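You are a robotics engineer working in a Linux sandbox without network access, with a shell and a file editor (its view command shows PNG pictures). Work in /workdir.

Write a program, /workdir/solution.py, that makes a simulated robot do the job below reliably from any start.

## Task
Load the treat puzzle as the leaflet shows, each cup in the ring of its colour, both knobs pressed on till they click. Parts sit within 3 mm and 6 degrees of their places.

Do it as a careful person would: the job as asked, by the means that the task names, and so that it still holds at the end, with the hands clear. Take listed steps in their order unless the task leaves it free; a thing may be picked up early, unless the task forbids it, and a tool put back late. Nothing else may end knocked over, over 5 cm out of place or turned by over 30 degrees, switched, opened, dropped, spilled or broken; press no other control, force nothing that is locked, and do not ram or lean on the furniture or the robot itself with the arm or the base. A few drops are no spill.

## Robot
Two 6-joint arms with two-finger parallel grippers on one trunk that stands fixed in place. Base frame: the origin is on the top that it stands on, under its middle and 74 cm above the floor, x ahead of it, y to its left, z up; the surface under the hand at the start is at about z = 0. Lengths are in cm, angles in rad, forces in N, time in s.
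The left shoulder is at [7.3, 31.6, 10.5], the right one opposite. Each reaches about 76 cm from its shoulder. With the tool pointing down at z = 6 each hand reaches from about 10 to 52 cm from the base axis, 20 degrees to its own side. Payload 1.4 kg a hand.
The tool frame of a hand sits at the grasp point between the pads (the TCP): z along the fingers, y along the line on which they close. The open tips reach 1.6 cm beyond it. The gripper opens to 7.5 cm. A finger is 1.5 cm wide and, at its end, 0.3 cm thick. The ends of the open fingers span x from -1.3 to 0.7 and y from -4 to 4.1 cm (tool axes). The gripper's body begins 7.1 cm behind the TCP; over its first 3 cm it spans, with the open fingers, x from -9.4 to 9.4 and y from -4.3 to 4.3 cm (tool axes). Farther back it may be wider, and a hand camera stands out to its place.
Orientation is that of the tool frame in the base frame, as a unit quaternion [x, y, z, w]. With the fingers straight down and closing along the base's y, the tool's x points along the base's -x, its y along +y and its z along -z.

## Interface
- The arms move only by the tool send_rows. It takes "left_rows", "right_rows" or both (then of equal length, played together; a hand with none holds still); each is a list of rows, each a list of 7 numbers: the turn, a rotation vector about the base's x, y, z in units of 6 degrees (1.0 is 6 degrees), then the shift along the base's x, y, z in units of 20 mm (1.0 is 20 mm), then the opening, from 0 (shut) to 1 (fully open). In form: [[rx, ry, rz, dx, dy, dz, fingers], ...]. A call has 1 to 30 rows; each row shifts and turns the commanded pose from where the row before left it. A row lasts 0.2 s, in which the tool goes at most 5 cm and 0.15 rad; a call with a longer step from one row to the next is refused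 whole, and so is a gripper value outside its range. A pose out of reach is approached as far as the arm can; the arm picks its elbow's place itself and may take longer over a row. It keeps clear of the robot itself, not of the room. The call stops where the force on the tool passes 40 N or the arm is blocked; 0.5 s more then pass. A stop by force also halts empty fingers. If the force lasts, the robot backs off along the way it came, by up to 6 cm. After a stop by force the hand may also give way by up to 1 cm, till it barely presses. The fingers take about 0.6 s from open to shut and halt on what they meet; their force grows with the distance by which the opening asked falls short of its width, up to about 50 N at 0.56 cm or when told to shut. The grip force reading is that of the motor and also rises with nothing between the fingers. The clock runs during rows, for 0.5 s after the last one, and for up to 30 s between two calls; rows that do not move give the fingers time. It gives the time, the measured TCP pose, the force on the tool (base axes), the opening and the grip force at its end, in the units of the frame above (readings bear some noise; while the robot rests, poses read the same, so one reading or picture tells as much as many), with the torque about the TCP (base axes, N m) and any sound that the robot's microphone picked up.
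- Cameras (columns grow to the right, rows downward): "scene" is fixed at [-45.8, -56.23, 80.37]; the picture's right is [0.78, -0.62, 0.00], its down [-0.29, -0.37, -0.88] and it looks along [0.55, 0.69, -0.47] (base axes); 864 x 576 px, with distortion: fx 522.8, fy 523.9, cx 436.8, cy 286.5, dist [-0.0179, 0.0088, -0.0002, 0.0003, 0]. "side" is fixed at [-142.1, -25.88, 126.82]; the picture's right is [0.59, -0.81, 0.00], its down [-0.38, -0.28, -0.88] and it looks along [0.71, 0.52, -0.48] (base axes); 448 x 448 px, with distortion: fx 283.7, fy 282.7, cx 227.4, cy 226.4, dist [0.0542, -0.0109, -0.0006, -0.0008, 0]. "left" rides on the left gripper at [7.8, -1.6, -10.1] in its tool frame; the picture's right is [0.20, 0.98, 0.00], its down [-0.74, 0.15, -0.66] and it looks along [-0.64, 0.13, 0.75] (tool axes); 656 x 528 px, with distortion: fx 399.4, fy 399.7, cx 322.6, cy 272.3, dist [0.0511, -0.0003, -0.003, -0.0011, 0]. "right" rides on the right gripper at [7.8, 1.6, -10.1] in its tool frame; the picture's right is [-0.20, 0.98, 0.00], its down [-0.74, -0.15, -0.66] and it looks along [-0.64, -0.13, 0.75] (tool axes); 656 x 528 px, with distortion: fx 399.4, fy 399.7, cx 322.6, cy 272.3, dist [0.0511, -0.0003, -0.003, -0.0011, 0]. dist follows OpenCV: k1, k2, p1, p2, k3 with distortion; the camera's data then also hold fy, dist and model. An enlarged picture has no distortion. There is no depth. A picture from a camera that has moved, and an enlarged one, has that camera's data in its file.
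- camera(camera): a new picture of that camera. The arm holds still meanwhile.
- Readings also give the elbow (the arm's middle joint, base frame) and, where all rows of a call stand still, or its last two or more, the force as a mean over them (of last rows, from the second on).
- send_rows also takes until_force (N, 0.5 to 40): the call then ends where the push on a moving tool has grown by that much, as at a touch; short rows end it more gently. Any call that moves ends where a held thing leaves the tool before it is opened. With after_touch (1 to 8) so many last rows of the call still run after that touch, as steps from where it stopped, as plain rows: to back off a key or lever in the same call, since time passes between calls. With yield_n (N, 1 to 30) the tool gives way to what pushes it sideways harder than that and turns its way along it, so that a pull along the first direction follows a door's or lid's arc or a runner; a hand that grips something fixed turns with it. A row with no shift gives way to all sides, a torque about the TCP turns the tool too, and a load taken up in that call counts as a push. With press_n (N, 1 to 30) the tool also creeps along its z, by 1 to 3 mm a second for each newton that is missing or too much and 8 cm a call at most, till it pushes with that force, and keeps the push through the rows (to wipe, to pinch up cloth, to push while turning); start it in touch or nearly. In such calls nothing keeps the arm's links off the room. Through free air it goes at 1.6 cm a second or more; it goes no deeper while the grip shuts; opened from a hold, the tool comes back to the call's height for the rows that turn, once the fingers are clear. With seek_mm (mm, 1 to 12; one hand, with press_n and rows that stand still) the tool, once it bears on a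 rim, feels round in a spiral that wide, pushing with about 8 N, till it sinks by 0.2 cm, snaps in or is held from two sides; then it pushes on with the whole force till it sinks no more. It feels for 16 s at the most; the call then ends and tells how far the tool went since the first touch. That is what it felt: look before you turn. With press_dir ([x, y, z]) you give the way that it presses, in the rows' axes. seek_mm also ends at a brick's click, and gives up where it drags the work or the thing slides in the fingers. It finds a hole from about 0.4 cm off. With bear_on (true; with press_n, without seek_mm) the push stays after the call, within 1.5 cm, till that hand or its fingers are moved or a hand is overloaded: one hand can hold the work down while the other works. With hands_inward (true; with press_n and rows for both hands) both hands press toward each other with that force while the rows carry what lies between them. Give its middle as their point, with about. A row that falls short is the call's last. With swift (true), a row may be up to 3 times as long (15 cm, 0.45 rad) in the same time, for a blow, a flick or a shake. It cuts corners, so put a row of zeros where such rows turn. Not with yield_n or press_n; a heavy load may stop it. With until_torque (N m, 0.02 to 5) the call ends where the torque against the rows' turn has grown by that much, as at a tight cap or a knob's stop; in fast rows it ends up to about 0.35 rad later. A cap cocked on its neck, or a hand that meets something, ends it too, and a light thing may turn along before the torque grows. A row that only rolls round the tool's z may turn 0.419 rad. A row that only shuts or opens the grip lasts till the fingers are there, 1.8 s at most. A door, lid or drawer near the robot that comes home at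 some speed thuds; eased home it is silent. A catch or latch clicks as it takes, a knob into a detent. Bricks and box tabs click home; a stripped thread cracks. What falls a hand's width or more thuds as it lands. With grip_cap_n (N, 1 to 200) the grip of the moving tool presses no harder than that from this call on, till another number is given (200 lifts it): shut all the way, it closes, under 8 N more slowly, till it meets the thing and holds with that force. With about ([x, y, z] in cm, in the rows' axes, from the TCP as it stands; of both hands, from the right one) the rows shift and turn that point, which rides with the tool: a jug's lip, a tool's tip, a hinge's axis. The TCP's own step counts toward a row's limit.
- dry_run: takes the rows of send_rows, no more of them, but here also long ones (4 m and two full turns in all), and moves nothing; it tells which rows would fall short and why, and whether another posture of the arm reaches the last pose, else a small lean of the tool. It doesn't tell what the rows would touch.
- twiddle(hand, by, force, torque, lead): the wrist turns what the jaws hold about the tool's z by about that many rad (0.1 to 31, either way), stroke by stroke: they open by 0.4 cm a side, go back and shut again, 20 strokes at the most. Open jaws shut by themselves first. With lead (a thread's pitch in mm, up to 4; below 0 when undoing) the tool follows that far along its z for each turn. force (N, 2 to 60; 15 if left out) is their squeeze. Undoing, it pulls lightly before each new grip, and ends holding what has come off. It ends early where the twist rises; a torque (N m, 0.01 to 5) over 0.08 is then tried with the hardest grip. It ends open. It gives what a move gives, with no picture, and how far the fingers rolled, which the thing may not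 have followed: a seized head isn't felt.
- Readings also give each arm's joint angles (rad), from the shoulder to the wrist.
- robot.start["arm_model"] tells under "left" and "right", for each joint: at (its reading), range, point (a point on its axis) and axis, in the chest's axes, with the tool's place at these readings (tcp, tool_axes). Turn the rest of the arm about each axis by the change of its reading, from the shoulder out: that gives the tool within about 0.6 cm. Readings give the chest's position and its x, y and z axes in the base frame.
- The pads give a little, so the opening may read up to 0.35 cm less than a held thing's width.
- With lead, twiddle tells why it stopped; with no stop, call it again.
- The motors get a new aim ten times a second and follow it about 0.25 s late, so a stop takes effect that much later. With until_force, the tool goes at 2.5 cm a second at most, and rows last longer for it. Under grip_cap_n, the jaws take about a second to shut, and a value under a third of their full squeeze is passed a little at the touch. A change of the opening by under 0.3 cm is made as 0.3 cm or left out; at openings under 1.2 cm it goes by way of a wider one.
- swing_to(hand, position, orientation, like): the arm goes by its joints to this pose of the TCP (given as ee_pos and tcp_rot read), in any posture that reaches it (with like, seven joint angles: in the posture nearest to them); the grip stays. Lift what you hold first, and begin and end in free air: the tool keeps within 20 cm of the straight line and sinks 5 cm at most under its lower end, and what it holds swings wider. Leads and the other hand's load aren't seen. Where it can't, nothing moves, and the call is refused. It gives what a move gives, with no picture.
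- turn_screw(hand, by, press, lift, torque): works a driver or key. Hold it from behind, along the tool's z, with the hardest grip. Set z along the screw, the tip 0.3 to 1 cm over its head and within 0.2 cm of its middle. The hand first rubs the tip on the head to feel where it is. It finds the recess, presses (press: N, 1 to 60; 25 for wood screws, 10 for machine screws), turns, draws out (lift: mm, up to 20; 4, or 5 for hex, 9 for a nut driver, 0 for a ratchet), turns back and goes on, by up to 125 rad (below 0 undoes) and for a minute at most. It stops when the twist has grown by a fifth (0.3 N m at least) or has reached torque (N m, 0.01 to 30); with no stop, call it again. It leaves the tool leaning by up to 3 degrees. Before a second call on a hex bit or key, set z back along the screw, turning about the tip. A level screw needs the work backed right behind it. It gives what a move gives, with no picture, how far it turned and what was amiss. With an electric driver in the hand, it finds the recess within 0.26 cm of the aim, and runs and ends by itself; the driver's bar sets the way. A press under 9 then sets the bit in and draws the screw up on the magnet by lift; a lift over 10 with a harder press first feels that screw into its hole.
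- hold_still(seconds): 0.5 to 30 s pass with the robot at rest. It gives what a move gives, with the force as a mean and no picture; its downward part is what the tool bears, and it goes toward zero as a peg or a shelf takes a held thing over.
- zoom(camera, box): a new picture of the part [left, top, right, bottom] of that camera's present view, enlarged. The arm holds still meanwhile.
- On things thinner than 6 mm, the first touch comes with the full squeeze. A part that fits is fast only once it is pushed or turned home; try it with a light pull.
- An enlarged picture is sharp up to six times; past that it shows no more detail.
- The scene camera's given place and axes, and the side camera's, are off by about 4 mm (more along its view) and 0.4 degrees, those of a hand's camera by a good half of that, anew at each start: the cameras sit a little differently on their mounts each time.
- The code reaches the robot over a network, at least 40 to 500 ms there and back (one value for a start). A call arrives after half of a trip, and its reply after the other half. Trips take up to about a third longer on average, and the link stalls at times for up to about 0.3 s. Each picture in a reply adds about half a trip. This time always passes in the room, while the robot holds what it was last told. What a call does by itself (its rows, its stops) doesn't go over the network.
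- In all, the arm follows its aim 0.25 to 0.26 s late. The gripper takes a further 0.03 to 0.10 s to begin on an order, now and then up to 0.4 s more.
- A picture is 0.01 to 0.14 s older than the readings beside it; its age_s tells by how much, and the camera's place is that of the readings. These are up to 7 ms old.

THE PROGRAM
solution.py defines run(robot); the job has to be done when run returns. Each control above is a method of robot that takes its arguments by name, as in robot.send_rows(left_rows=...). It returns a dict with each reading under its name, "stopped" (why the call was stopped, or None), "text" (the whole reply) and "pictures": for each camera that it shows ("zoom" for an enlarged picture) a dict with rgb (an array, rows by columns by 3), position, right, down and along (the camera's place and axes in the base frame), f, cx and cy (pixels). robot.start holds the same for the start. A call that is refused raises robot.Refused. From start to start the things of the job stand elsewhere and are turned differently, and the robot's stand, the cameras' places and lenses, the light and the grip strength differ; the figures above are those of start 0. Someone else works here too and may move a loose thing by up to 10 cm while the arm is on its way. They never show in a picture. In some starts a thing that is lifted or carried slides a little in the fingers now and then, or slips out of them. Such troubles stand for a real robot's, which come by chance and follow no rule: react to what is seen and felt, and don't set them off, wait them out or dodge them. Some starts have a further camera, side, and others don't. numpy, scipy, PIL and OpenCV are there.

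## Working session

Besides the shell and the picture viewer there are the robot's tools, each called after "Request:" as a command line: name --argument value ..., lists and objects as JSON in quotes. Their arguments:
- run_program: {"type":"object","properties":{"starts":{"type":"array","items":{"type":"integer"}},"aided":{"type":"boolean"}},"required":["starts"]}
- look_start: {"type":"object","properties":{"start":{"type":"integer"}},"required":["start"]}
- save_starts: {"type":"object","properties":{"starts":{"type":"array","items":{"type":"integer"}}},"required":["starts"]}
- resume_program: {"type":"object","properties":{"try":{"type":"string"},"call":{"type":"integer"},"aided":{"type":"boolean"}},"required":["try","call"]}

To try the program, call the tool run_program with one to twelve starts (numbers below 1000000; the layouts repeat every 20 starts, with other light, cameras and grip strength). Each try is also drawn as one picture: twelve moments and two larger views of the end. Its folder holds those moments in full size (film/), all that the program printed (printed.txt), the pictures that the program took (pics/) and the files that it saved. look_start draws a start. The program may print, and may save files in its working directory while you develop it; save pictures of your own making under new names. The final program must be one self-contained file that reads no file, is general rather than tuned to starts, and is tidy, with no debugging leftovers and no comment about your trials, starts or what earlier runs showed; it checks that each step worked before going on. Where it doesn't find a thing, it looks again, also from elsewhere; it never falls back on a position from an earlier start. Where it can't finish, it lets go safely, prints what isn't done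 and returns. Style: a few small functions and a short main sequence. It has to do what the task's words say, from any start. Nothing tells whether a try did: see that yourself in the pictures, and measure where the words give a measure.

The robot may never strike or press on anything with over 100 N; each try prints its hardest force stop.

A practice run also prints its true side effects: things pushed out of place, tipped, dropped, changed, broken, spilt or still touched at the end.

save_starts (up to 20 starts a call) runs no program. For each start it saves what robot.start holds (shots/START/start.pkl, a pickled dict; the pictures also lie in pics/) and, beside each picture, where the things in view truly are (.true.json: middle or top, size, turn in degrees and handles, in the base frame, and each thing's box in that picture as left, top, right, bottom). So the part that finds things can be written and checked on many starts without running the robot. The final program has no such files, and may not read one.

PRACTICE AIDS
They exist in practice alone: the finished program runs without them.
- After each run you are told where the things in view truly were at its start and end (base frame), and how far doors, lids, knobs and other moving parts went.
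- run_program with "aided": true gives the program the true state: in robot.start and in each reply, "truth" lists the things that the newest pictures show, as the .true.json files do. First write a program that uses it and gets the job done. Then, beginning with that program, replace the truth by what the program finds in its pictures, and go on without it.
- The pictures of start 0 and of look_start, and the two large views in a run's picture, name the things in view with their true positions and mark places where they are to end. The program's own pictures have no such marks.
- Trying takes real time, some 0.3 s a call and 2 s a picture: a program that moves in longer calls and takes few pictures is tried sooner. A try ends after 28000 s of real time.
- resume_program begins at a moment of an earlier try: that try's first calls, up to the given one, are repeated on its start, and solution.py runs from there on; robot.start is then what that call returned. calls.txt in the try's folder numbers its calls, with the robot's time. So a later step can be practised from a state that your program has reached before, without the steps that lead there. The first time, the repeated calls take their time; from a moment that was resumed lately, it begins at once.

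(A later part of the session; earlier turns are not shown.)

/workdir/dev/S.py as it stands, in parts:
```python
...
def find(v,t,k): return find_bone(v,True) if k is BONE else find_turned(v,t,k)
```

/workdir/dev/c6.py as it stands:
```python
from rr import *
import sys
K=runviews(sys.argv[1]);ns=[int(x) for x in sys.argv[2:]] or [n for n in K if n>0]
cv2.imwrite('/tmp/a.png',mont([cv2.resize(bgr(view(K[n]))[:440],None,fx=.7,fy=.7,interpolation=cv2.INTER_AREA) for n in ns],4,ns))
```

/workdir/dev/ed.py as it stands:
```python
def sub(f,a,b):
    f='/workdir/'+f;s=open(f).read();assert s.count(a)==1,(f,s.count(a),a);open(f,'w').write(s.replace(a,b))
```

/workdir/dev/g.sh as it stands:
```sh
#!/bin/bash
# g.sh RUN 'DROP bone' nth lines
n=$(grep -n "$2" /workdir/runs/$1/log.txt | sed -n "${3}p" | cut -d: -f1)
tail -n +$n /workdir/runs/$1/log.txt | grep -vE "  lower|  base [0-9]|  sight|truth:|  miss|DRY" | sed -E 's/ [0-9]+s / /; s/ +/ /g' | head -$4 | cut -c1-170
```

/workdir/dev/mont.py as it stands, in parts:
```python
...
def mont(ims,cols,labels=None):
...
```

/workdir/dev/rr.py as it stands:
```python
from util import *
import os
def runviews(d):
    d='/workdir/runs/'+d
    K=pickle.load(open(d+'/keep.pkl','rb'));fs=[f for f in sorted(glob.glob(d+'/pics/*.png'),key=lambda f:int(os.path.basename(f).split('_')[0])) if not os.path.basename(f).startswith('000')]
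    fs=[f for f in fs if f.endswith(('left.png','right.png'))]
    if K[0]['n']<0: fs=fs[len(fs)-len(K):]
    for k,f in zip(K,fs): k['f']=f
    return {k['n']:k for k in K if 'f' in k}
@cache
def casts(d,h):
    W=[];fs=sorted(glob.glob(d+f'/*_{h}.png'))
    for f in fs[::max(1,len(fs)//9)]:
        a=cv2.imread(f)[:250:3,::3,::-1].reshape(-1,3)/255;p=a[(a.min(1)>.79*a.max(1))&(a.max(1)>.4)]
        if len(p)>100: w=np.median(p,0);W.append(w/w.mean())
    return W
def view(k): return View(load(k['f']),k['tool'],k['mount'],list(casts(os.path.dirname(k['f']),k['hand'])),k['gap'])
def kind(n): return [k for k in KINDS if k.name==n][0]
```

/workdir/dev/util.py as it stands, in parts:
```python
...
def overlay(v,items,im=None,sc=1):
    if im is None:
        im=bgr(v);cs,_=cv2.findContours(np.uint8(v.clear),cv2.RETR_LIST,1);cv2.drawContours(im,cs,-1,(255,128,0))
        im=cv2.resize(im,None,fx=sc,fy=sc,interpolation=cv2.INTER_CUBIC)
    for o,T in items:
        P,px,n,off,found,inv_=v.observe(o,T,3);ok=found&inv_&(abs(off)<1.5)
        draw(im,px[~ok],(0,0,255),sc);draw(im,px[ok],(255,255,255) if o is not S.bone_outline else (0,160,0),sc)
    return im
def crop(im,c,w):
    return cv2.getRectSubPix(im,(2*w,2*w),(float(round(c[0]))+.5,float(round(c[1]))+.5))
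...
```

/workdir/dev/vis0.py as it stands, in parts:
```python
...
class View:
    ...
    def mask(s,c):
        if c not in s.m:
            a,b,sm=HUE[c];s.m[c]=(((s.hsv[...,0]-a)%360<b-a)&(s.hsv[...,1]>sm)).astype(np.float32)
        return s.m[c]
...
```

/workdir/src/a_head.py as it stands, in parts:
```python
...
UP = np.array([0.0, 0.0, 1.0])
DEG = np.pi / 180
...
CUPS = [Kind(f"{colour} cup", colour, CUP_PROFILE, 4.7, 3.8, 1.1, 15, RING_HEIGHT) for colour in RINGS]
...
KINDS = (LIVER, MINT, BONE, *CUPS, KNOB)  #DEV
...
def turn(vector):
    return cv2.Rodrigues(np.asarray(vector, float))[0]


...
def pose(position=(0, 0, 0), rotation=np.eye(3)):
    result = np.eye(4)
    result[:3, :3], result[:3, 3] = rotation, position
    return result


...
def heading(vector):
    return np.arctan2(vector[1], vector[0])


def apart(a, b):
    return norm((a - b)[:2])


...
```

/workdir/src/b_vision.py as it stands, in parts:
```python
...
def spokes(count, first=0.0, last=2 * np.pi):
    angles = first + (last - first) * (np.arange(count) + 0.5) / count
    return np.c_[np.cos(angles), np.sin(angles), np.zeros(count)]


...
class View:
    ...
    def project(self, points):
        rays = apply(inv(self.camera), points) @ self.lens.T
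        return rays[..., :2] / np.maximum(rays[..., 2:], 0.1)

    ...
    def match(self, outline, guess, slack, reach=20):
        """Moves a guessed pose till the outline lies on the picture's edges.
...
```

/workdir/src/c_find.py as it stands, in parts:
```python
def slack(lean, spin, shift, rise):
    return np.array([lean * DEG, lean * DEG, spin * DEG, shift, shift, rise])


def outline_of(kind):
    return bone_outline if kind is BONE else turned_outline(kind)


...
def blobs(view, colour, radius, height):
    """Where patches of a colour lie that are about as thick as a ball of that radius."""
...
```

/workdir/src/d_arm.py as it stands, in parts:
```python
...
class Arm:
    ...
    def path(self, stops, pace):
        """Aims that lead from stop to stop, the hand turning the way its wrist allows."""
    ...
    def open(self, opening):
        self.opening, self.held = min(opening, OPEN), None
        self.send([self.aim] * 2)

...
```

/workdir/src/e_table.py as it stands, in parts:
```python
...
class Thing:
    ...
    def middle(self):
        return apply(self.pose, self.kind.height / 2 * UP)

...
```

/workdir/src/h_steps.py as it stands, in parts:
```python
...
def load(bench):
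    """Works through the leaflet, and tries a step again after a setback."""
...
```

```bash
cd /workdir; dev/g.sh 026_start44 'DROP bone' 1 24; echo; dev/g.sh 026_start40 'DROP red' 1 75; for s in 40 42 46 52; do dev/g.sh 026_start$s 'DROP bone' 1 4 | grep TRUE; done
```

```text
#306 DROP bone [34.6 13. 10.9]
#306 SETBACK test drop of the bone
#310 seen right 
#310 TRUE [([36.3, 8.6, 4.6], 37)]
#313 LOOK left [24. 13.4] [21.1 16.1]
#314 seen left 
#314 TRUE [([36.3, 8.6, 4.6], 37)]
#316 LOOK left [37. 0.4] [34.1 3.1]
#317 seen left blue[29.1 -7.5 0.7]
#317 TRUE [([36.3, 8.6, 4.6], 37)]
#319 LOOK left [24. 0.4] [21.9 3.8]
#320 seen left bone[34.6 11.4 2.5] blue[29. -7.7 0.8]
#320 TRUE [([36.3, 8.6, 4.6], 37)]
#322 PLAN bone True left 1.0 tilt -10 [34.7 11.6 5.1] -89 [33.4 13.3 4.4] -95 tilt -8
#324 seen left bone[35.4 7.8 3.6]L0.80
#324 TRUE [([36.3, 8.6, 4.6], 37)]
#324 SETBACK the bone is not where it was seen
#328 seen left blue[29.5 -7.7 0.9] bone[35.4 7.6 3.5]L0.80
#328 TRUE [([36.3, 8.6, 4.6], 37)]
#337 SETBACK no way to take the bone
#341 seen right 
#341 TRUE [([36.3, 8.6, 4.6], 37)]
#343 LOOK right [ 24. -25.6] [ 21.7 -22.4]
#344 seen right 

#378 DROP red cup [34.9 21.3 9.8]
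#378 SETBACK test drop of the red cup
#382 seen left 
#382 TRUE [([30.1, -12.0, 2.7], 0), ([25.9, 25.4, 1.9], 180), ([8.9, -7.2, 1.9], 0), ([13.3, -20.2, 1.9], 0)]
#384 LOOK left [37. 24.9] [33.1 25.5]
#385 seen left 
#385 TRUE [([30.1, -12.0, 2.7], 0), ([25.9, 25.4, 1.9], 180), ([8.9, -7.2, 1.9], 0), ([13.3, -20.2, 1.9], 0)]
#387 LOOK left [24. 24.9] [21.6 21.7]
#388 seen left knob[21.9 34.9 1.1] red [26. 25. 3.7]L-1.00
#388 TRUE [([30.1, -12.0, 2.7], 0), ([25.9, 25.4, 1.9], 180), ([8.9, -7.2, 1.9], 0), ([13.3, -20.2, 1.9], 0)]
#392 PLAN red cup False right 35.5 tilt -45 [25.3 24.6 2.7] 27 [ 37. -13.8 4.1] -68 tilt 37
#395 seen right knob[21.8 35. 1.3] red [26.4 25.3 4. ]L-1.00
#395 TRUE [([30.1, -12.0, 2.7], 0), ([25.9, 25.4, 1.9], 180), ([8.9, -7.2, 1.9], 0), ([13.3, -20.2, 1.9], 0)]
#398 pick [ 1.2 -1.4 -0.3] 86 0.77
#402 STRAIN [ -6.2 -8.2 -18.1] [-0.4 0.7 4.2]
#403 STRAIN [ -3.3 -9.1 -22.2] [-0.3 -1.8 4.1]
#404 pick [-2. 0.8 -0.8] 56 0.78
#405 STRAIN [ -6.7 -9.3 -28.5] [ 0.7 -1.6 3.8]
#406 SETBACK something is in the hand's way
#410 seen right red [26.3 25.2 4. ]L-1.00
#410 TRUE [([30.1, -12.0, 2.7], 0), ([25.9, 25.4, 1.9], 180), ([8.9, -7.2, 1.9], 0), ([13.3, -20.2, 1.9], 0)]
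#412 PLAN red cup False right 25.0 tilt -45 [25.7 24.7 3. ] 39 [ 37. -13.8 4.1] -68 tilt 37
#414 seen right knob[21.8 35.1 1.2] red [26.4 25.4 4. ]L-1.00
#414 TRUE [([30.1, -12.0, 2.7], 0), ([25.9, 25.4, 1.9], 180), ([8.9, -7.2, 1.9], 0), ([13.3, -20.2, 1.9], 0)]
#414 SETBACK the red cup needs another grip
#418 seen right knob[21.8 35. 1.1] red [26.4 25.3 3.9]L-1.00
#418 TRUE [([30.1, -12.0, 2.7], 0), ([25.9, 25.4, 1.9], 180), ([8.9, -7.2, 1.9], 0), ([13.3, -20.2, 1.9], 0)]
#420 PLAN red cup False right 31.5 tilt -45 [25.8 24.9 2.9] 36 [ 37. -13.8 4.1] -68 tilt 37
#422 seen right knob[21.7 35. 1. ] red [26.3 25.4 3.8]L-1.00
#422 TRUE [([30.1, -12.0, 2.7], 0), ([25.9, 25.4, 1.9], 180), ([8.9, -7.2, 1.9], 0), ([13.3, -20.2, 1.9], 0)]
#426 pick [ 1.5 -1.3 0.8] 95 0.85
#428 STRAIN [ -0.7 -6.6 -16. ] [-1.1 -1.2 1.7]
#429 STRAIN [ -0.9 -6.2 -16. ] [-1. -1.8 2.3]
#430 STRAIN [ -2.3 -8.1 -19.1] [-0.1 1.4 3.2]
#431 STRAIN [ -1. -11.8 -16.6] [0.1 2. 3.6]
#432 pick [-0.7 0.5 0. ] 56 0.78
#433 STRAIN [ -8.4 -14.4 -28.2] [-0.7 2.2 4.3]
#434 SETBACK something is in the hand's way
#438 seen right red [26.3 25.2 3.9]L-1.00
#438 TRUE [([30.1, -12.0, 2.7], 0), ([25.9, 25.4, 1.9], 180), ([8.9, -7.2, 1.9], 0), ([13.3, -20.2, 1.9], 0)]
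#440 PLAN red cup False right 34.9 tilt -45 [25.7 24.8 2.9] 35 [ 37. -13.8 4.1] -68 tilt 37
#442 seen right knob[21.7 35.1 1.1] red [26.3 25.4 3.9]L-1.00
#442 TRUE [([30.1, -12.0, 2.7], 0), ([25.9, 25.4, 1.9], 180), ([8.9, -7.2, 1.9], 0), ([13.3, -20.2, 1.9], 0)]
#447 pick [ 2. -1. -0.6] 88 0.79
#450 STRAIN [ 1.6 -16.7 -9.4] [-0.6 2.5 1.1]
#451 STRAIN [ 1.9 -18.1 -13.8] [ 0.3 -0.3 -0.4]
#452 STRAIN [ -0.9 -23.8 -14.3] [1.6 3.8 1.3]
#453 SETBACK something is in the hand's way
#457 seen right red [26.5 25.2 3.8]L-1.00
#457 TRUE [([30.1, -12.0, 2.7], 0), ([25.9, 25.4, 1.9], 180), ([8.9, -7.2, 1.9], 0), ([13.3, -20.2, 1.9], 0)]
#459 PLAN red cup False right 30.9 tilt -36 [26. 24.7 3. ] 45 [ 37. -13.8 4.1] -68 tilt 37
#461 seen right knob[21.9 34.8 1.1] red [26.5 25.2 3.8]L-1.00
#461 TRUE [([30.1, -12.0, 2.7], 0), ([25.9, 25.4, 1.9], 180), ([8.9, -7.2, 1.9], 0), ([13.3, -20.2, 1.9], 0)]
#467 pick [-2.3 0. -0.4] 93 0.83
#470 pick [-1.4 1.4 0. ] 82 0.73
#471 STRAIN [ -3.6 2.6 -19.2] [-1.6 -1.2 6.5]
#472 STRAIN [ -3.7 2.5 -23.8] [-1.4 -3.1 3.4]
#472 open [ 2.7 -0.3 5.4] 6.13
#473 shut [-1.1 3.7 -9.7] 4.6
#491 seen right red [ 36.5 -15.5 3.3]L-0.31 blue[ 29.7 -11.8 0.5]
#491 TRUE [([30.1, -12.0, 2.7], 0), ([36.2, -14.0, 3.1], 108), ([8.9, -7.2, 1.9], 0), ([13.3, -20.2, 1.9], 0)]
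#493 PLAN red cup False right 5.3 tilt -36 [ 35.5 -13.3 3.8] -52 [ 38.5 -24. 4.1] -91 tilt 45
#495 seen right blue[ 30.2 -12.6 0.6]
#495 TRUE [([30.1, -12.0, 2.7], 0), ([36.2, -14.0, 3.1], 108), ([8.9, -7.2, 1.9], 0), ([13.3, -20.2, 1.9], 0)]
#495 SETBACK the red cup is not where it was seen
#499 seen right blue[ 30.2 -12.6 0.6]
#499 TRUE [([30.1, -12.0, 2.7], 0), ([36.2, -14.0, 3.1], 108), ([8.9, -7.2, 1.9], 0), ([13.3, -20.2, 1.9], 0)]
#501 LOOK right [ 24. -14.1] [ 21. -16.8]
#502 seen right blue[ 30.1 -12.4 0.4]
#502 TRUE [([30.1, -12.0, 2.7], 0), ([36.2, -14.0, 3.1], 108), ([8.9, -7.2, 1.9], 0), ([13.3, -20.2, 1.9], 0)]
#504 LOOK right [37. -1.1] [28.2 -9.3]
#505 seen right blue[ 30. -12.4 0.6]
#505 TRUE [([30.1, -12.0, 2.7], 0), ([36.2, -14.0, 3.1], 108), ([8.9, -7.2, 1.9], 0), ([13.3, -20.2, 1.9], 0)]
#507 LOOK right [50. -1.1] [ 33.3 -12.1]
#508 seen right blue[ 30. -12.5 0.5]
#297 TRUE [([36.6, -13.1, 2.3], 1)]
#285 TRUE [([21.4, 5.6, 4.6], 25)]
#313 TRUE [([37.4, 2.5, 2.4], 1)]
#298 TRUE [([33.7, -5.4, 3.8], 10)]
```

```bash
cd /workdir; dev/g.sh 026_start42 'DROP knob' 2 45 | uniq -f1; echo; dev/g.sh 026_start46 'DROP knob' 2 70 | grep -v "pick\|open"
```

```text
#623 DROP knob [21.8 7.4 10.4]
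#623 SETBACK test drop of the knob
#627 seen left knob[24.4 14.7 4.2]L0.14
#627 TRUE [([25.4, 14.5, 4.9], 54)]
#629 PLAN knob False left 39.6 tilt -30 [25. 15.1 5.5] -2 [42.6 21.3 2.5] 105 tilt 0
#631 seen left knob[27.6 14.9 3.6]L-0.52
#631 TRUE [([25.4, 14.5, 4.9], 54)]
#631 SETBACK the knob is not where it was seen
#635 seen left 
#635 TRUE [([25.4, 14.5, 4.9], 54)]
#637 LOOK left [11. 9.3] [14.3 11.6]
#638 seen left 
#638 TRUE []
#641 LOOK right [11. 22.3] [16.8 11.8]
#642 seen right knob[23.8 15.1 4.6]L-0.10
#642 TRUE [([25.4, 14.5, 4.9], 54)]
#645 PLAN knob False left 54.6 tilt 37 [25.4 16.2 5.5] 48 [29.9 30.1 3.3] -1 tilt -37
#647 seen left knob[25.8 14.2 5.1]L-0.51
#647 TRUE [([25.4, 14.5, 4.9], 54)]
#647 SETBACK the knob needs another grip
#651 seen left knob[25.8 14.3 5.1]L-0.51
#651 TRUE [([25.4, 14.5, 4.9], 54)]
#653 PLAN knob False left 31.2 tilt -30 [24.2 14.6 5.5] -10 [30.6 30.1 3.3] 0 tilt 0
#655 seen left 
#655 TRUE [([25.4, 14.5, 4.9], 54)]
#655 SETBACK the knob is not where it was seen
#659 seen left 
#659 TRUE [([25.4, 14.5, 4.9], 54)]
#661 LOOK left [11. 9.3] [14.3 11.6]
#662 seen left 
#662 TRUE [([25.4, 14.5, 4.9], 54)]
#665 LOOK right [11. 22.3] [16.8 11.8]
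#666 seen right knob[23.9 15.1 4.6]L-0.11
#666 TRUE [([25.4, 14.5, 4.9], 54)]
#669 PLAN knob False left 51.8 tilt -30 [25.3 16.2 5.5] -130 [23.3 37.3 3.5] -91 tilt 38
#671 seen left 
#671 TRUE [([25.4, 14.5, 4.9], 54)]
#671 SETBACK the knob is not where it was seen
#675 seen left 
#675 TRUE [([25.4, 14.5, 4.9], 54)]
#678 LOOK left [24. 22.3] [21.2 19.4]
#679 seen left knob[24.6 14.7 4.5]L0.09
#679 TRUE [([25.4, 14.5, 4.9], 54)]
#681 PLAN knob False left 21.9 tilt -18 [25.5 14.8 5.8] -24 [42.6 21.3 2.5] 105 tilt 0
#683 seen left knob[24.9 14.4 3.8]L0.70

#951 DROP knob [33.9 29.1 10.2]
#951 SETBACK test drop of the knob
#955 seen left 
#955 TRUE [([26.5, 44.1, 2.2], 90)]
#957 LOOK left [24. 28.9] [22.3 25.2]
#958 seen left knob[25.1 44. 2.5]L-0.30
#958 TRUE [([34.6, 35.0, 5.7], 0), ([26.5, 44.1, 2.2], 90)]
#960 PLAN knob False left 6.2 tilt 37 [24.2 45.6 3.2] 131 [20.8 53.2 3.8] 60 tilt -37
#962 seen left knob[27.6 44.5 2.9]L-0.08
#962 TRUE [([34.6, 35.0, 5.7], 0), ([26.5, 44.1, 2.2], 90)]
#962 SETBACK the knob is not where it was seen
#966 seen left knob[27.6 44.5 2.9]L-0.08
#966 TRUE [([34.6, 35.0, 5.7], 0), ([26.5, 44.1, 2.2], 90)]
#968 PLAN knob False left 6.3 tilt 0 [28.4 43.5 4. ] 128 [23. 43.9 3.6] 60 tilt 0
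#970 seen left knob[26.4 44.6 1.9]L0.06
#970 TRUE [([34.6, 35.0, 5.7], 0), ([26.5, 44.1, 2.2], 90)]
#979 shut [-0.6 -0.3 -1.1] 2.65
#995 seen left knob[23.7 45.3 2.3]L0.05
#995 TRUE [([34.6, 35.0, 5.7], 0), ([22.5, 44.9, 2.2], 90)]
#997 PLAN knob False left 1.6 tilt -37 [22.7 43.6 3.4] 60 [22.4 44.2 3.4] 150 tilt 37
#999 seen left knob[22.8 44.2 1.8]L-0.05
#999 TRUE [([34.6, 35.0, 5.7], 0), ([22.5, 44.9, 2.2], 90)]
#999 SETBACK the knob needs another grip
#1003 seen left knob[22.8 44.3 1.8]L-0.04
#1003 TRUE [([34.6, 35.0, 5.7], 0), ([22.5, 44.9, 2.2], 90)]
#1005 PLAN knob False left 7.6 tilt 0 [23.4 45.4 3. ] 59 [28.4 43.1 3.5] 120 tilt 19
#1007 seen left knob[23.9 45.1 2.2]L0.05
#1007 TRUE [([34.6, 35.0, 5.7], 0), ([22.5, 44.9, 2.2], 90)]
#1007 SETBACK the knob needs another grip
#1011 seen left knob[23.9 45.2 2.3]L0.05
#1011 TRUE [([34.6, 35.0, 5.7], 0), ([22.5, 44.9, 2.2], 90)]
#1013 PLAN knob False left 1.6 tilt -37 [22.9 43.5 3.4] 59 [22.4 44.2 3.4] 150 tilt 37
#1015 seen left knob[22.7 44.2 1.8]L-0.03
#1015 TRUE [([34.6, 35.0, 5.7], 0), ([22.5, 44.9, 2.2], 90)]
#1015 SETBACK the knob needs another grip
#1019 seen left knob[22.8 44.3 1.8]L-0.07
#1019 TRUE [([34.6, 35.0, 5.7], 0), ([22.5, 44.9, 2.2], 90)]
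#1021 PLAN knob False left 8.6 tilt 0 [23.4 45.3 2.9] 60 [41.6 46.8 3.4] -90 tilt 0
#1023 seen left knob[23.9 45.2 2.3]L0.06
#1023 TRUE [([34.6, 35.0, 5.7], 0), ([22.5, 44.9, 2.2], 90)]
#1023 SETBACK the knob needs another grip
#1027 seen left knob[23.9 45.2 2.3]L0.05
#1027 TRUE [([34.6, 35.0, 5.7], 0), ([22.5, 44.9, 2.2], 90)]
#1029 PLAN knob False left 1.6 tilt -37 [22.9 43.5 3.4] 59 [22.4 44.2 3.4] 150 tilt 37
#1031 seen left knob[22.7 44.2 1.7]L-0.03
#1031 TRUE [([34.6, 35.0, 5.7], 0), ([22.5, 44.9, 2.2], 90)]
#1031 SETBACK the knob needs another grip
#1035 seen left knob[22.8 44.2 1.8]L-0.05
#1035 TRUE [([34.6, 35.0, 5.7], 0), ([22.5, 44.9, 2.2], 90)]
#1037 PLAN knob False left 9.0 tilt -18 [23.2 45. 2.9] 59 [41.6 46.8 3.5] -90 tilt 0
#1039 seen left knob[22.8 43.7 2.4]L-0.27
#1039 TRUE [([34.6, 35.0, 5.7], 0), ([22.5, 44.9, 2.2], 90)]
#1048 shut [-0.5 -0.5 -0.4] 2.63
#1062 seen left knob[41. 46.4 2.1]L0.09
#1062 TRUE [([41.3, 47.5, 2.2], 90)]
#1064 PLAN knob False left 5.9 tilt 30 [40.7 48.2 3.3] 112 [27.9 42.4 3.4] 30 tilt -37
#1067 seen left knob[42.6 45.9 3. ]L-0.34
#1067 TRUE [([41.3, 47.5, 2.2], 90)]
#1067 SETBACK the knob needs another grip
#1071 seen left knob[42.6 45.8 3. ]L-0.34
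#1071 TRUE [([41.3, 47.5, 2.2], 90)]
#1073 PLAN knob False left 8.2 tilt 0 [42.6 47. 3.8] -90 [28.5 42.8 3.5] 30 tilt 0
#1076 seen left knob[41. 46.2 2. ]L0.08
#1076 TRUE [([41.3, 47.5, 2.2], 90)]
```

```bash
cd /workdir/dev; du -sh ../runs/026_*/pics | tr '\n' ' '; cat > keepv.py <<'E'
"""keepv.py RUN from to: saves those views outside runs/"""
from rr import *
import sys,shutil
run,a,b=sys.argv[1],int(sys.argv[2]),int(sys.argv[3]);d='/workdir/kept/'+run;os.makedirs(d,exist_ok=True)
O=pickle.load(open(d+'/k.pkl','rb')) if os.path.exists(d+'/k.pkl') else {}
for n,k in runviews(run).items():
    if a<=n<=b:
        for e in('.png','.json'): shutil.copy(k['f'][:-4]+e,d)
        O[n]=dict(k,f=d+'/'+os.path.basename(k['f']))
pickle.dump(O,open(d+'/k.pkl','wb'))
E
python3 - <<'E'
from ed import sub
sub('dev/rr.py',"    d='/workdir/runs/'+d\n","    if not os.path.isdir(f'/workdir/runs/{d}/pics'): return pickle.load(open(f'/workdir/kept/{d}/k.pkl','rb'))\n    d='/workdir/runs/'+d\n")
E
for a in "40 378 700" "42 280 320" "42 560 740" "44 306 480" "46 380 520" "46 850 1100" "48 270 370" "52 295 320" "52 450 760"; do python3 keepv.py 026_start$a; done; du -sh ../kept
cat > c7.py <<'E'
"""c7.py RUN kind n...: enlarged crops with the found outline"""
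from rr import *
import sys
run=sys.argv[1];kd=[k for k in KINDS if k.name.startswith(sys.argv[2])][0];ns=[int(x) for x in sys.argv[3:]]
K=runviews(run);o=outline_of(kd);ims=[]
for n in ns:
    v=view(K[n]);F=find(v,v,kd);print(n,[(m.hits,round(float(m.share),2),Thing(kd,m.pose).middle.round(1).tolist(),round(Thing(kd,m.pose).lean/DEG),round(heading(m.pose[:,2])/DEG)) for m in F])
    F=[m for m in F if m.pose[2,2]<.95] or F
    if F: c=v.project(Thing(kd,F[0].pose).middle)
    else: b=cv2.blur(v.mask(kd.colour),(40,40));c=np.array(np.unravel_index(b.argmax(),b.shape)[::-1])
    sc=2.5 if kd.width<3 else 1.5
    ims.append(crop(overlay(v,[(o,m.pose) for m in F],sc=sc),c*sc,140))
cv2.imwrite('/tmp/a.png',mont(ims,5,ns))
E
python3 c7.py 026_start46 knob 958 962 970 995 999 1007 1039 1062 1067 1076; python3 - <<'E'
from rr import *
K=runviews('026_start46')
for n in (958,995,1062): print([t for t in K[n]['truth'] if 'knob' in t['name'] and t['tilt']>20])
E
```

```text
57M	../runs/026_start40/pics 67M	../runs/026_start42/pics 55M	../runs/026_start44/pics 98M	../runs/026_start46/pics 95M	../runs/026_start48/pics 79M	../runs/026_start52/pics 118M	../kept
958 [(28, 0.72, [35.3, 38.7, 3.5], 0, -170), (67, 0.93, [24.6, 45.1, 2.2], 108, 111)]
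962 [(72, 1.0, [28.4, 43.5, 2.8], 95, -52)]
970 [(72, 1.0, [27.2, 43.7, 2.0], 87, -50)]
995 [(72, 1.0, [23.0, 44.2, 2.4], 87, -120)]
999 [(72, 1.0, [23.4, 45.3, 1.8], 93, 59)]
1007 [(72, 1.0, [23.2, 44.1, 2.3], 87, -121)]
1039 [(72, 1.0, [23.4, 44.8, 2.1], 106, 61)]
1062 [(68, 0.94, [40.9, 47.7, 2.2], 85, 92)]
1067 [(62, 0.86, [42.6, 47.0, 2.6], 110, 90)]
1076 [(70, 0.97, [41.0, 47.5, 2.1], 85, 92)]
[{'name': 'lock knob', 'centre': [26.5, 44.1, 2.2], 'size': [2.8, 2.8, 2.5], 'yaw': -146.0, 'tilt': 90, 'foot_top_z': [0.4, 3.9]}]
[{'name': 'lock knob', 'centre': [22.5, 44.9, 2.2], 'size': [2.8, 2.8, 2.5], 'yaw': 144.0, 'tilt': 90, 'foot_top_z': [0.4, 3.9]}]
[{'name': 'lock knob', 'centre': [41.3, 47.5, 2.2], 'size': [2.8, 2.8, 2.5], 'yaw': -3.0, 'tilt': 90, 'foot_top_z': [0.4, 3.9]}]
```

View /tmp/a.png

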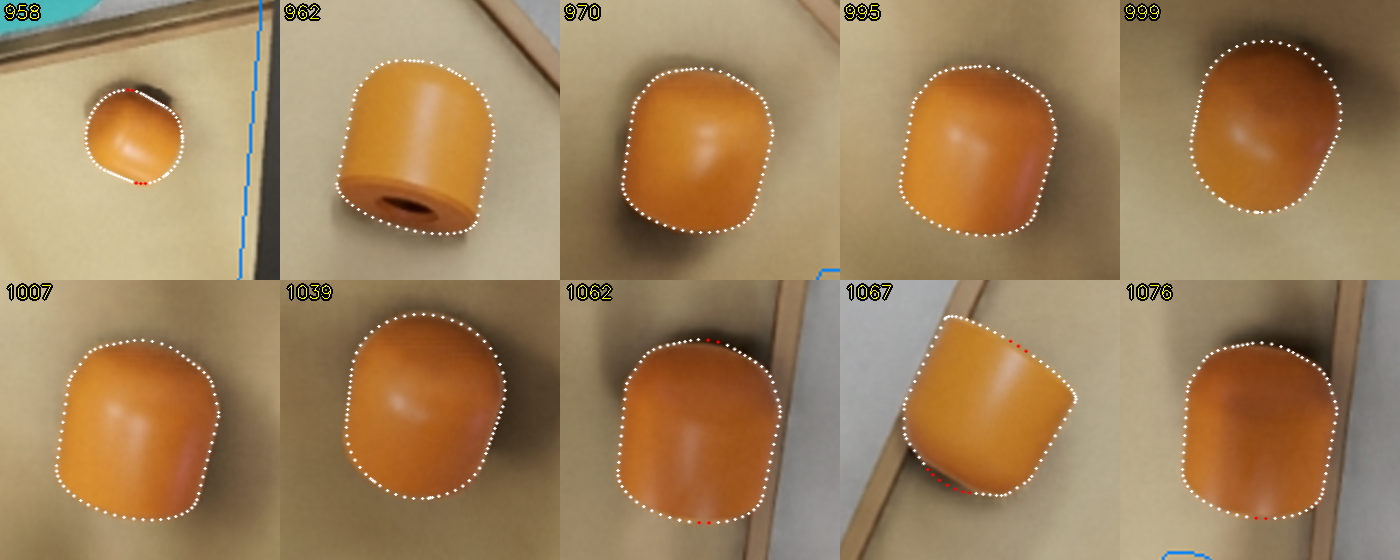

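```bash
cd /workdir/dev; python3 c6.py 026_start40 495 502 505 508; cp /tmp/a.png /tmp/b.png; python3 c6.py 026_start42 627 631 655 683;  cp /tmp/a.png /tmp/c.png; python3 c6.py 026_start48 310 326 356 369; cp /tmp/a.png /tmp/d.png; python3 c6.py 026_start44 310 314 320 324; python3 -c "
import cv2,numpy as np
cv2.imwrite('/tmp/a.png',np.vstack([cv2.imread(f'/tmp/{x}.png') for x in 'bcda']))"; ./g.sh 026_start40 'DROP red' 1 200 | grep -v TRUE | tail -n +58 | grep -v "LOOK\|seen [a-z]* $" | tail -32
```

```text
#536 seen right blue[ 30.1 -12.3 0.6] red [ 36.7 -15.9 3.2]L-0.31
#538 PLAN red cup False right 5.8 tilt -36 [ 35.8 -13.6 3.7] -52 [ 38.5 -24. 4.1] -91 tilt 45
#540 seen right blue[ 30.2 -12.5 0.6] red [ 36.9 -16.2 3.5]L-0.35
#544 pick [ 0.6 0.3 -0.6] 47 0.65
#547 pick [ 1.6 0.4 -0.3] 42 0.58
#548 open [-0.6 0.1 -0.2] 6.15
#549 shut [ 0.6 -1.3 -1.3] 4.94
#552 NOTE send_rows ['stopped in row 15 (right hand): the held thing left the tool; the commanded pose is now the measured one']
#563 seen right blue[ 29.9 -12.2 0.5]
#569 seen right blue[ 30.1 -12.2 0.4] red [ 38.5 -11.9 3.8]L-1.00
#571 PLAN red cup False right 8.3 tilt -23 [ 38. -11.9 3.1] -5 [ 37.1 -13.9 4.1] -68 tilt 46
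#573 seen right red [ 38.4 -12.2 4. ]L-1.00
#577 pick [-0.9 2.2 0.3] 71 0.63
#579 pick [ 1.2 0.7 -0.1] 62 0.55
#580 open [ 0.2 -0.5 0.1] 6.0
#581 shut [ 0.7 -1. -0.4] 4.63
#598 seen right red [ 36.8 -15.2 3.4]L-0.30 blue[ 29.6 -11.9 0.7]
#600 PLAN red cup False right 5.1 tilt -36 [ 35.6 -13. 3.9] -46 [ 38.5 -24. 4.1] -91 tilt 45
#602 seen right blue[ 30. -12.6 0.6] red [ 37.2 -15.8 3.5]L-0.34
#607 pick [ 0.5 0.1 -0.4] 50 0.69
#610 pick [-0.3 3.1 0.1] 44 0.61
#612 open [-0.8 -0.8 -0.7] 6.01
#613 shut [-0.8 -0.8 -0.7] 4.88
#628 seen right blue[ 29.7 -11.8 0.7] red [ 38. -24.5 0.4]
#647 PLAN red cup False right 1.8 tilt -8 [ 37.9 -24.5 3.2] 15 [37.6 -7.3 3.7] 97 tilt -9
#649 seen right red [ 38. -24.7 0.4]
#653 pick [ 1. -0.3 0.1] 72 1.0
#656 pick [0.6 0.3 0. ] 63 0.88
#657 open [ 0.3 0. -0. ] 5.98
#658 shut [-0.2 -0.2 -2.3] 4.6
#675 STRAIN [ -1. 1.3 -16.2] [ 0. -0.3 9.8]
#676 STRAIN [ -1.1 1.3 -19.1] [ 1.2 -0.1 11.9]
```

View /tmp/a.png

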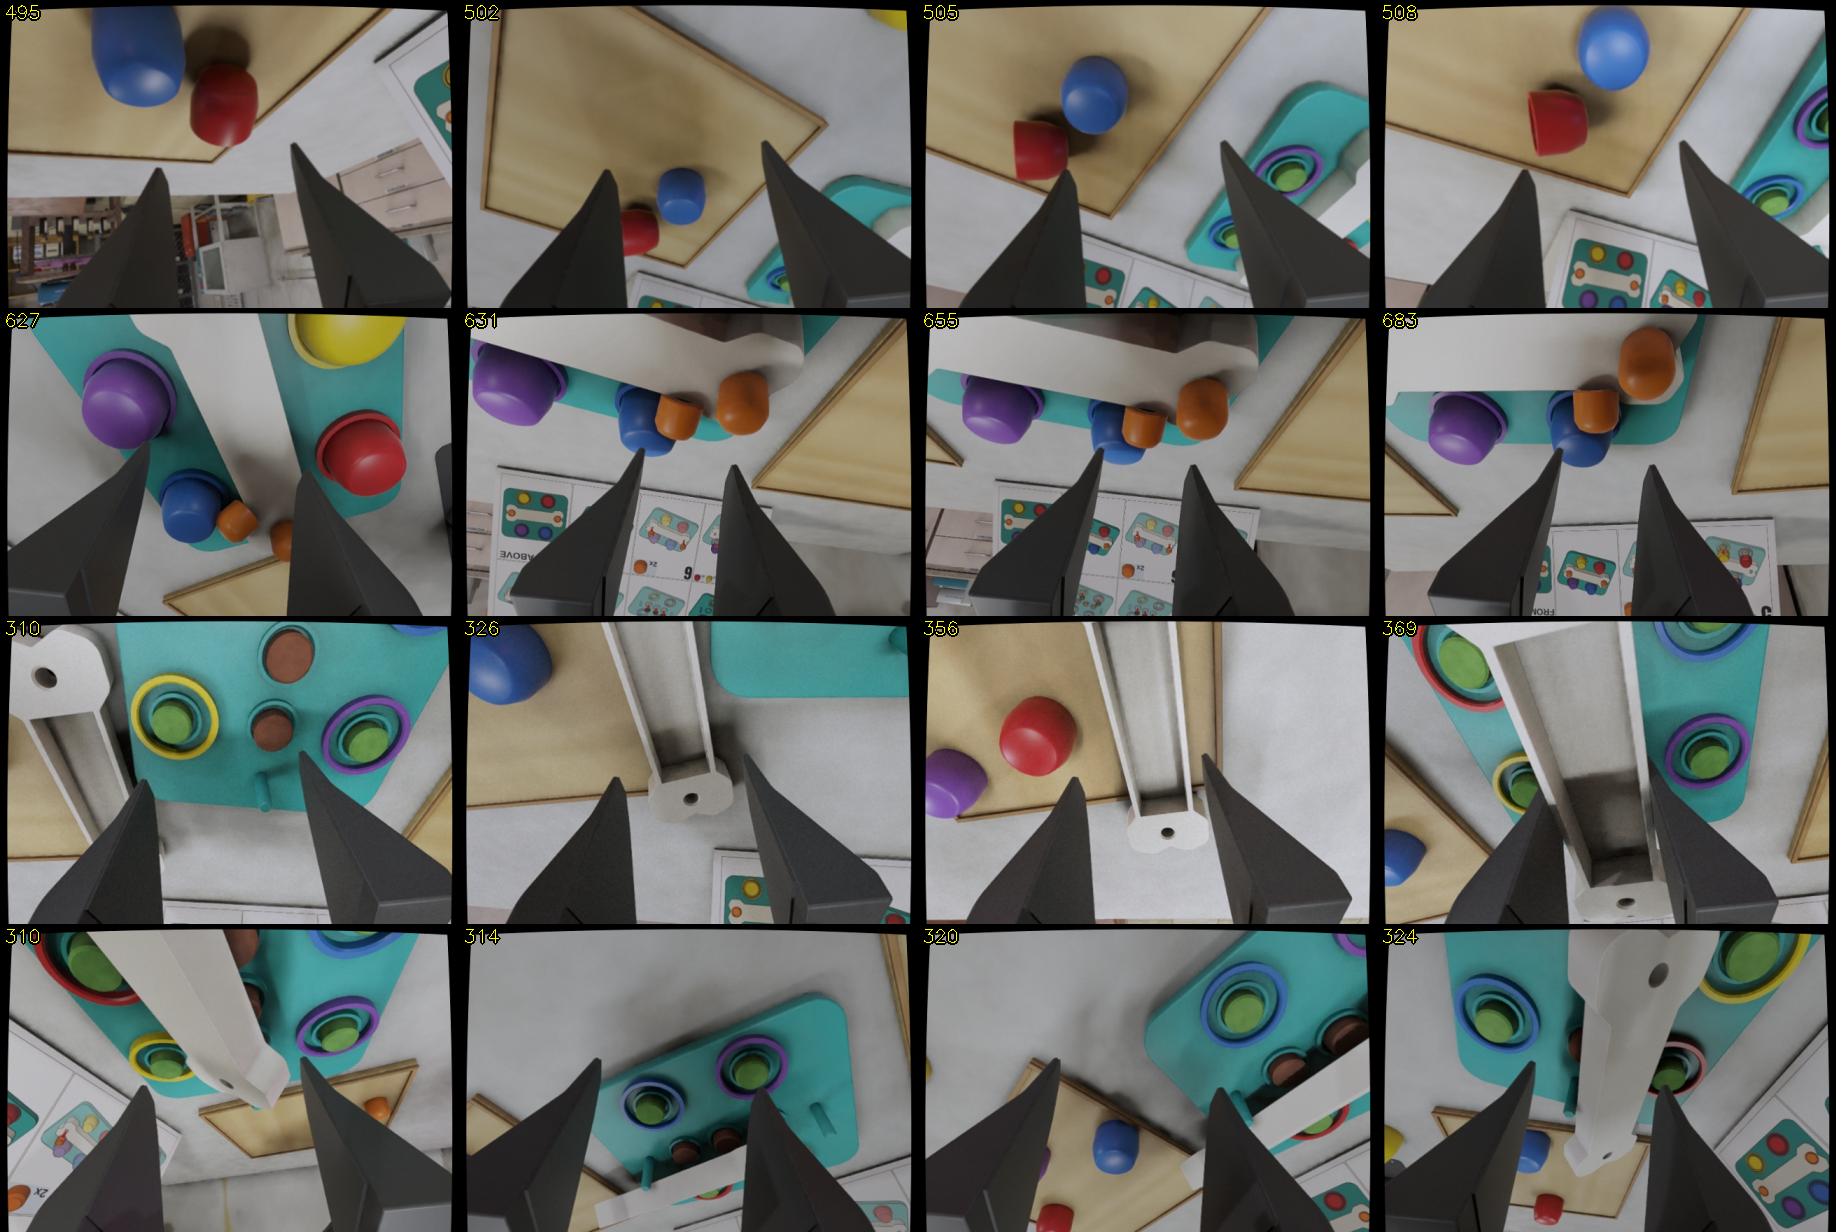

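```bash
cd /workdir/dev; cat > /tmp/q.py <<'E'
from rr import *
K=runviews('026_start40');kd=CUPS[0];o=outline_of(kd);ims=[];ms=[]
for n in (495,505,508,540,579):
    v=view(K[n]);B=blobs(v,'red',2.1,2.7);b=min(B,key=lambda p:apart(p,np.array([36,-14,0]))) if B else None
    if b is None: print(n,'no blob');continue
    R=[v.match(o,pose(b,turn(l))@pose(-1.9*UP),slack(12,0,1,1),32) for l in [(0,0,0)]+[a*DEG*w for a in(100,150) for w in spokes(8)]]
    m=max(R,key=lambda m:m.hits);print(n,b,R[0].hits,m.hits,round(m.share,2),Thing(kd,m.pose).lean/DEG,v.brightness);c=v.project(b)
    ims.append(crop(overlay(v,[(o,m.pose)],im=cv2.resize(np.uint8((v.rgb[...,::-1].clip(0,1)**.6)*255),None,fx=2,fy=2),sc=2),c*2,160));ms.append(crop(cv2.resize(np.uint8(np.dstack([v.mask('red')*255]*3)),None,fx=2,fy=2),c*2,160))
    if n==508: x=int(c[0]);print(np.c_[np.arange(int(c[1])-60,int(c[1])-25,3),v.hsv[int(c[1])-60:int(c[1])-25:3,x]].T)
cv2.imwrite('/tmp/a.png',mont(ims+ms,len(ims),range(20)))
E
PYTHONPATH=. python3 /tmp/q.py
```

```text
Traceback (most recent call last):
  File "/tmp/q.py", line 1, in <module>
    from rr import *
  File "/workdir/dev/rr.py", line 1, in <module>
    from util import *
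  File "/workdir/dev/util.py", line 1, in <module>
    import S,cv2,json,glob,pickle,numpy as np
  File "/workdir/dev/S.py", line 2, in <module>
    exec(''.join(open(f).read() for f in sorted(_g.glob('/workdir/src/[a-y]_*.py'))))
    ~~~~^^^^^^^^^^^^^^^^^^^^^^^^^^^^^^^^^^^^^^^^^^^^^^^^^^^^^^^^^^^^^^^^^^^^^^^^^^^^^
  File "<string>", line 15, in <module>
ModuleNotFoundError: No module named 'cv2'
```

View /tmp/a.png

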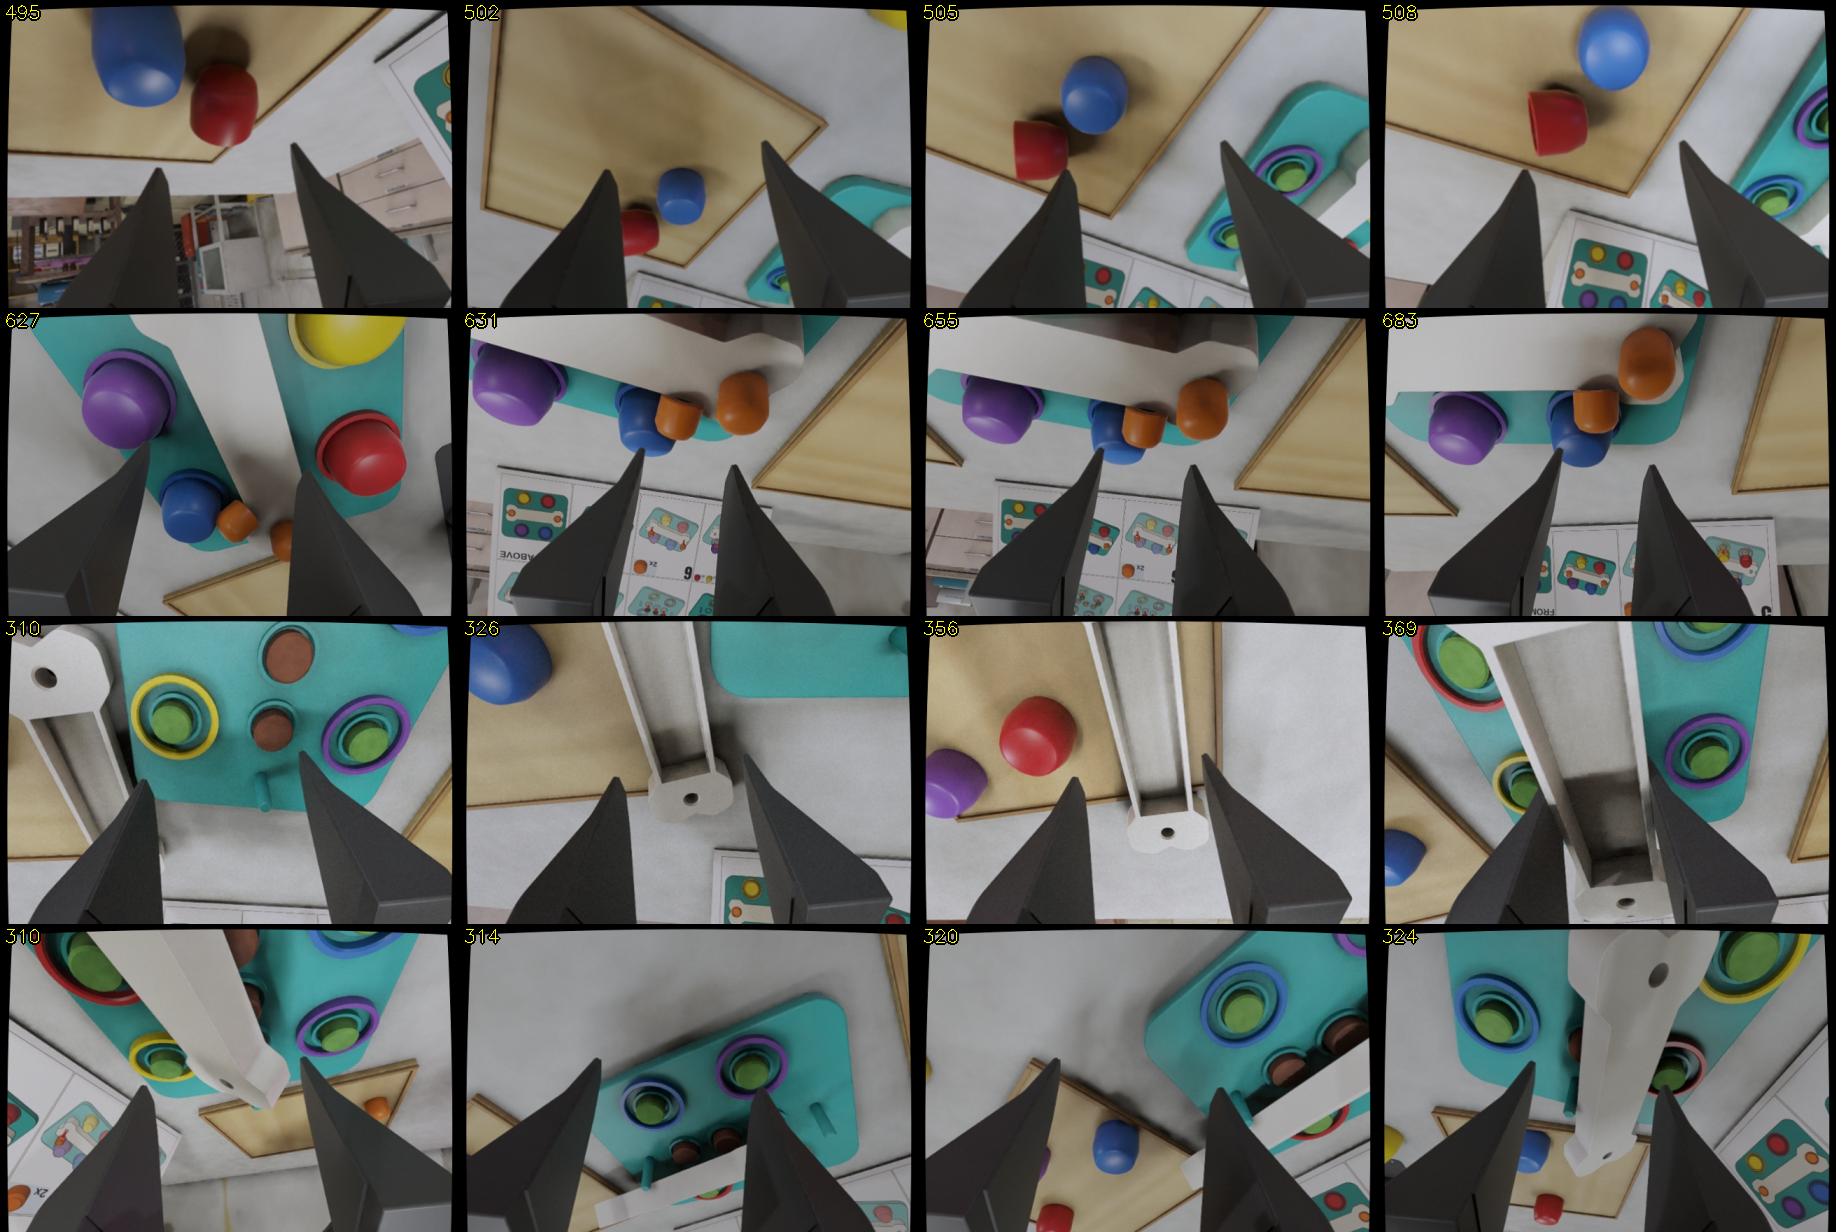

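```bash
cd /workdir/dev; rm /tmp/a.png; cp /tmp/q.py q.py; python3 q.py
```

```text
495 [ 37.09 -15.9    2.7 ] 49 57 0.79 110.32901863268098 0.6538871
505 [ 36.17 -14.44   2.7 ] 41 56 0.88 112.31294458455488 0.6420803
508 [ 36.17 -14.39   2.7 ] 44 54 0.48 157.94454223271018 0.6862145
[[115.   118.   121.   124.   127.   130.   133.   136.   139.   142.   145.   148.  ]
 [ 34.3   34.44  31.68  27.59  20.43  16.07  11.97   7.46   2.44   0.66 359.8  358.52]
 [  0.39   0.39   0.49   0.64   0.66   0.66   0.73   0.72   0.71   0.72   0.73   0.74]
 [  0.37   0.27   0.16   0.11   0.23   0.39   0.37   0.35   0.37   0.42   0.44   0.43]]
540 [ 36.89 -15.25   2.7 ] 51 59 0.82 111.37372442726249 0.61494714
579 [ 38.39 -11.88   2.7 ] 23 63 0.56 179.18495911013494 0.7157852
```

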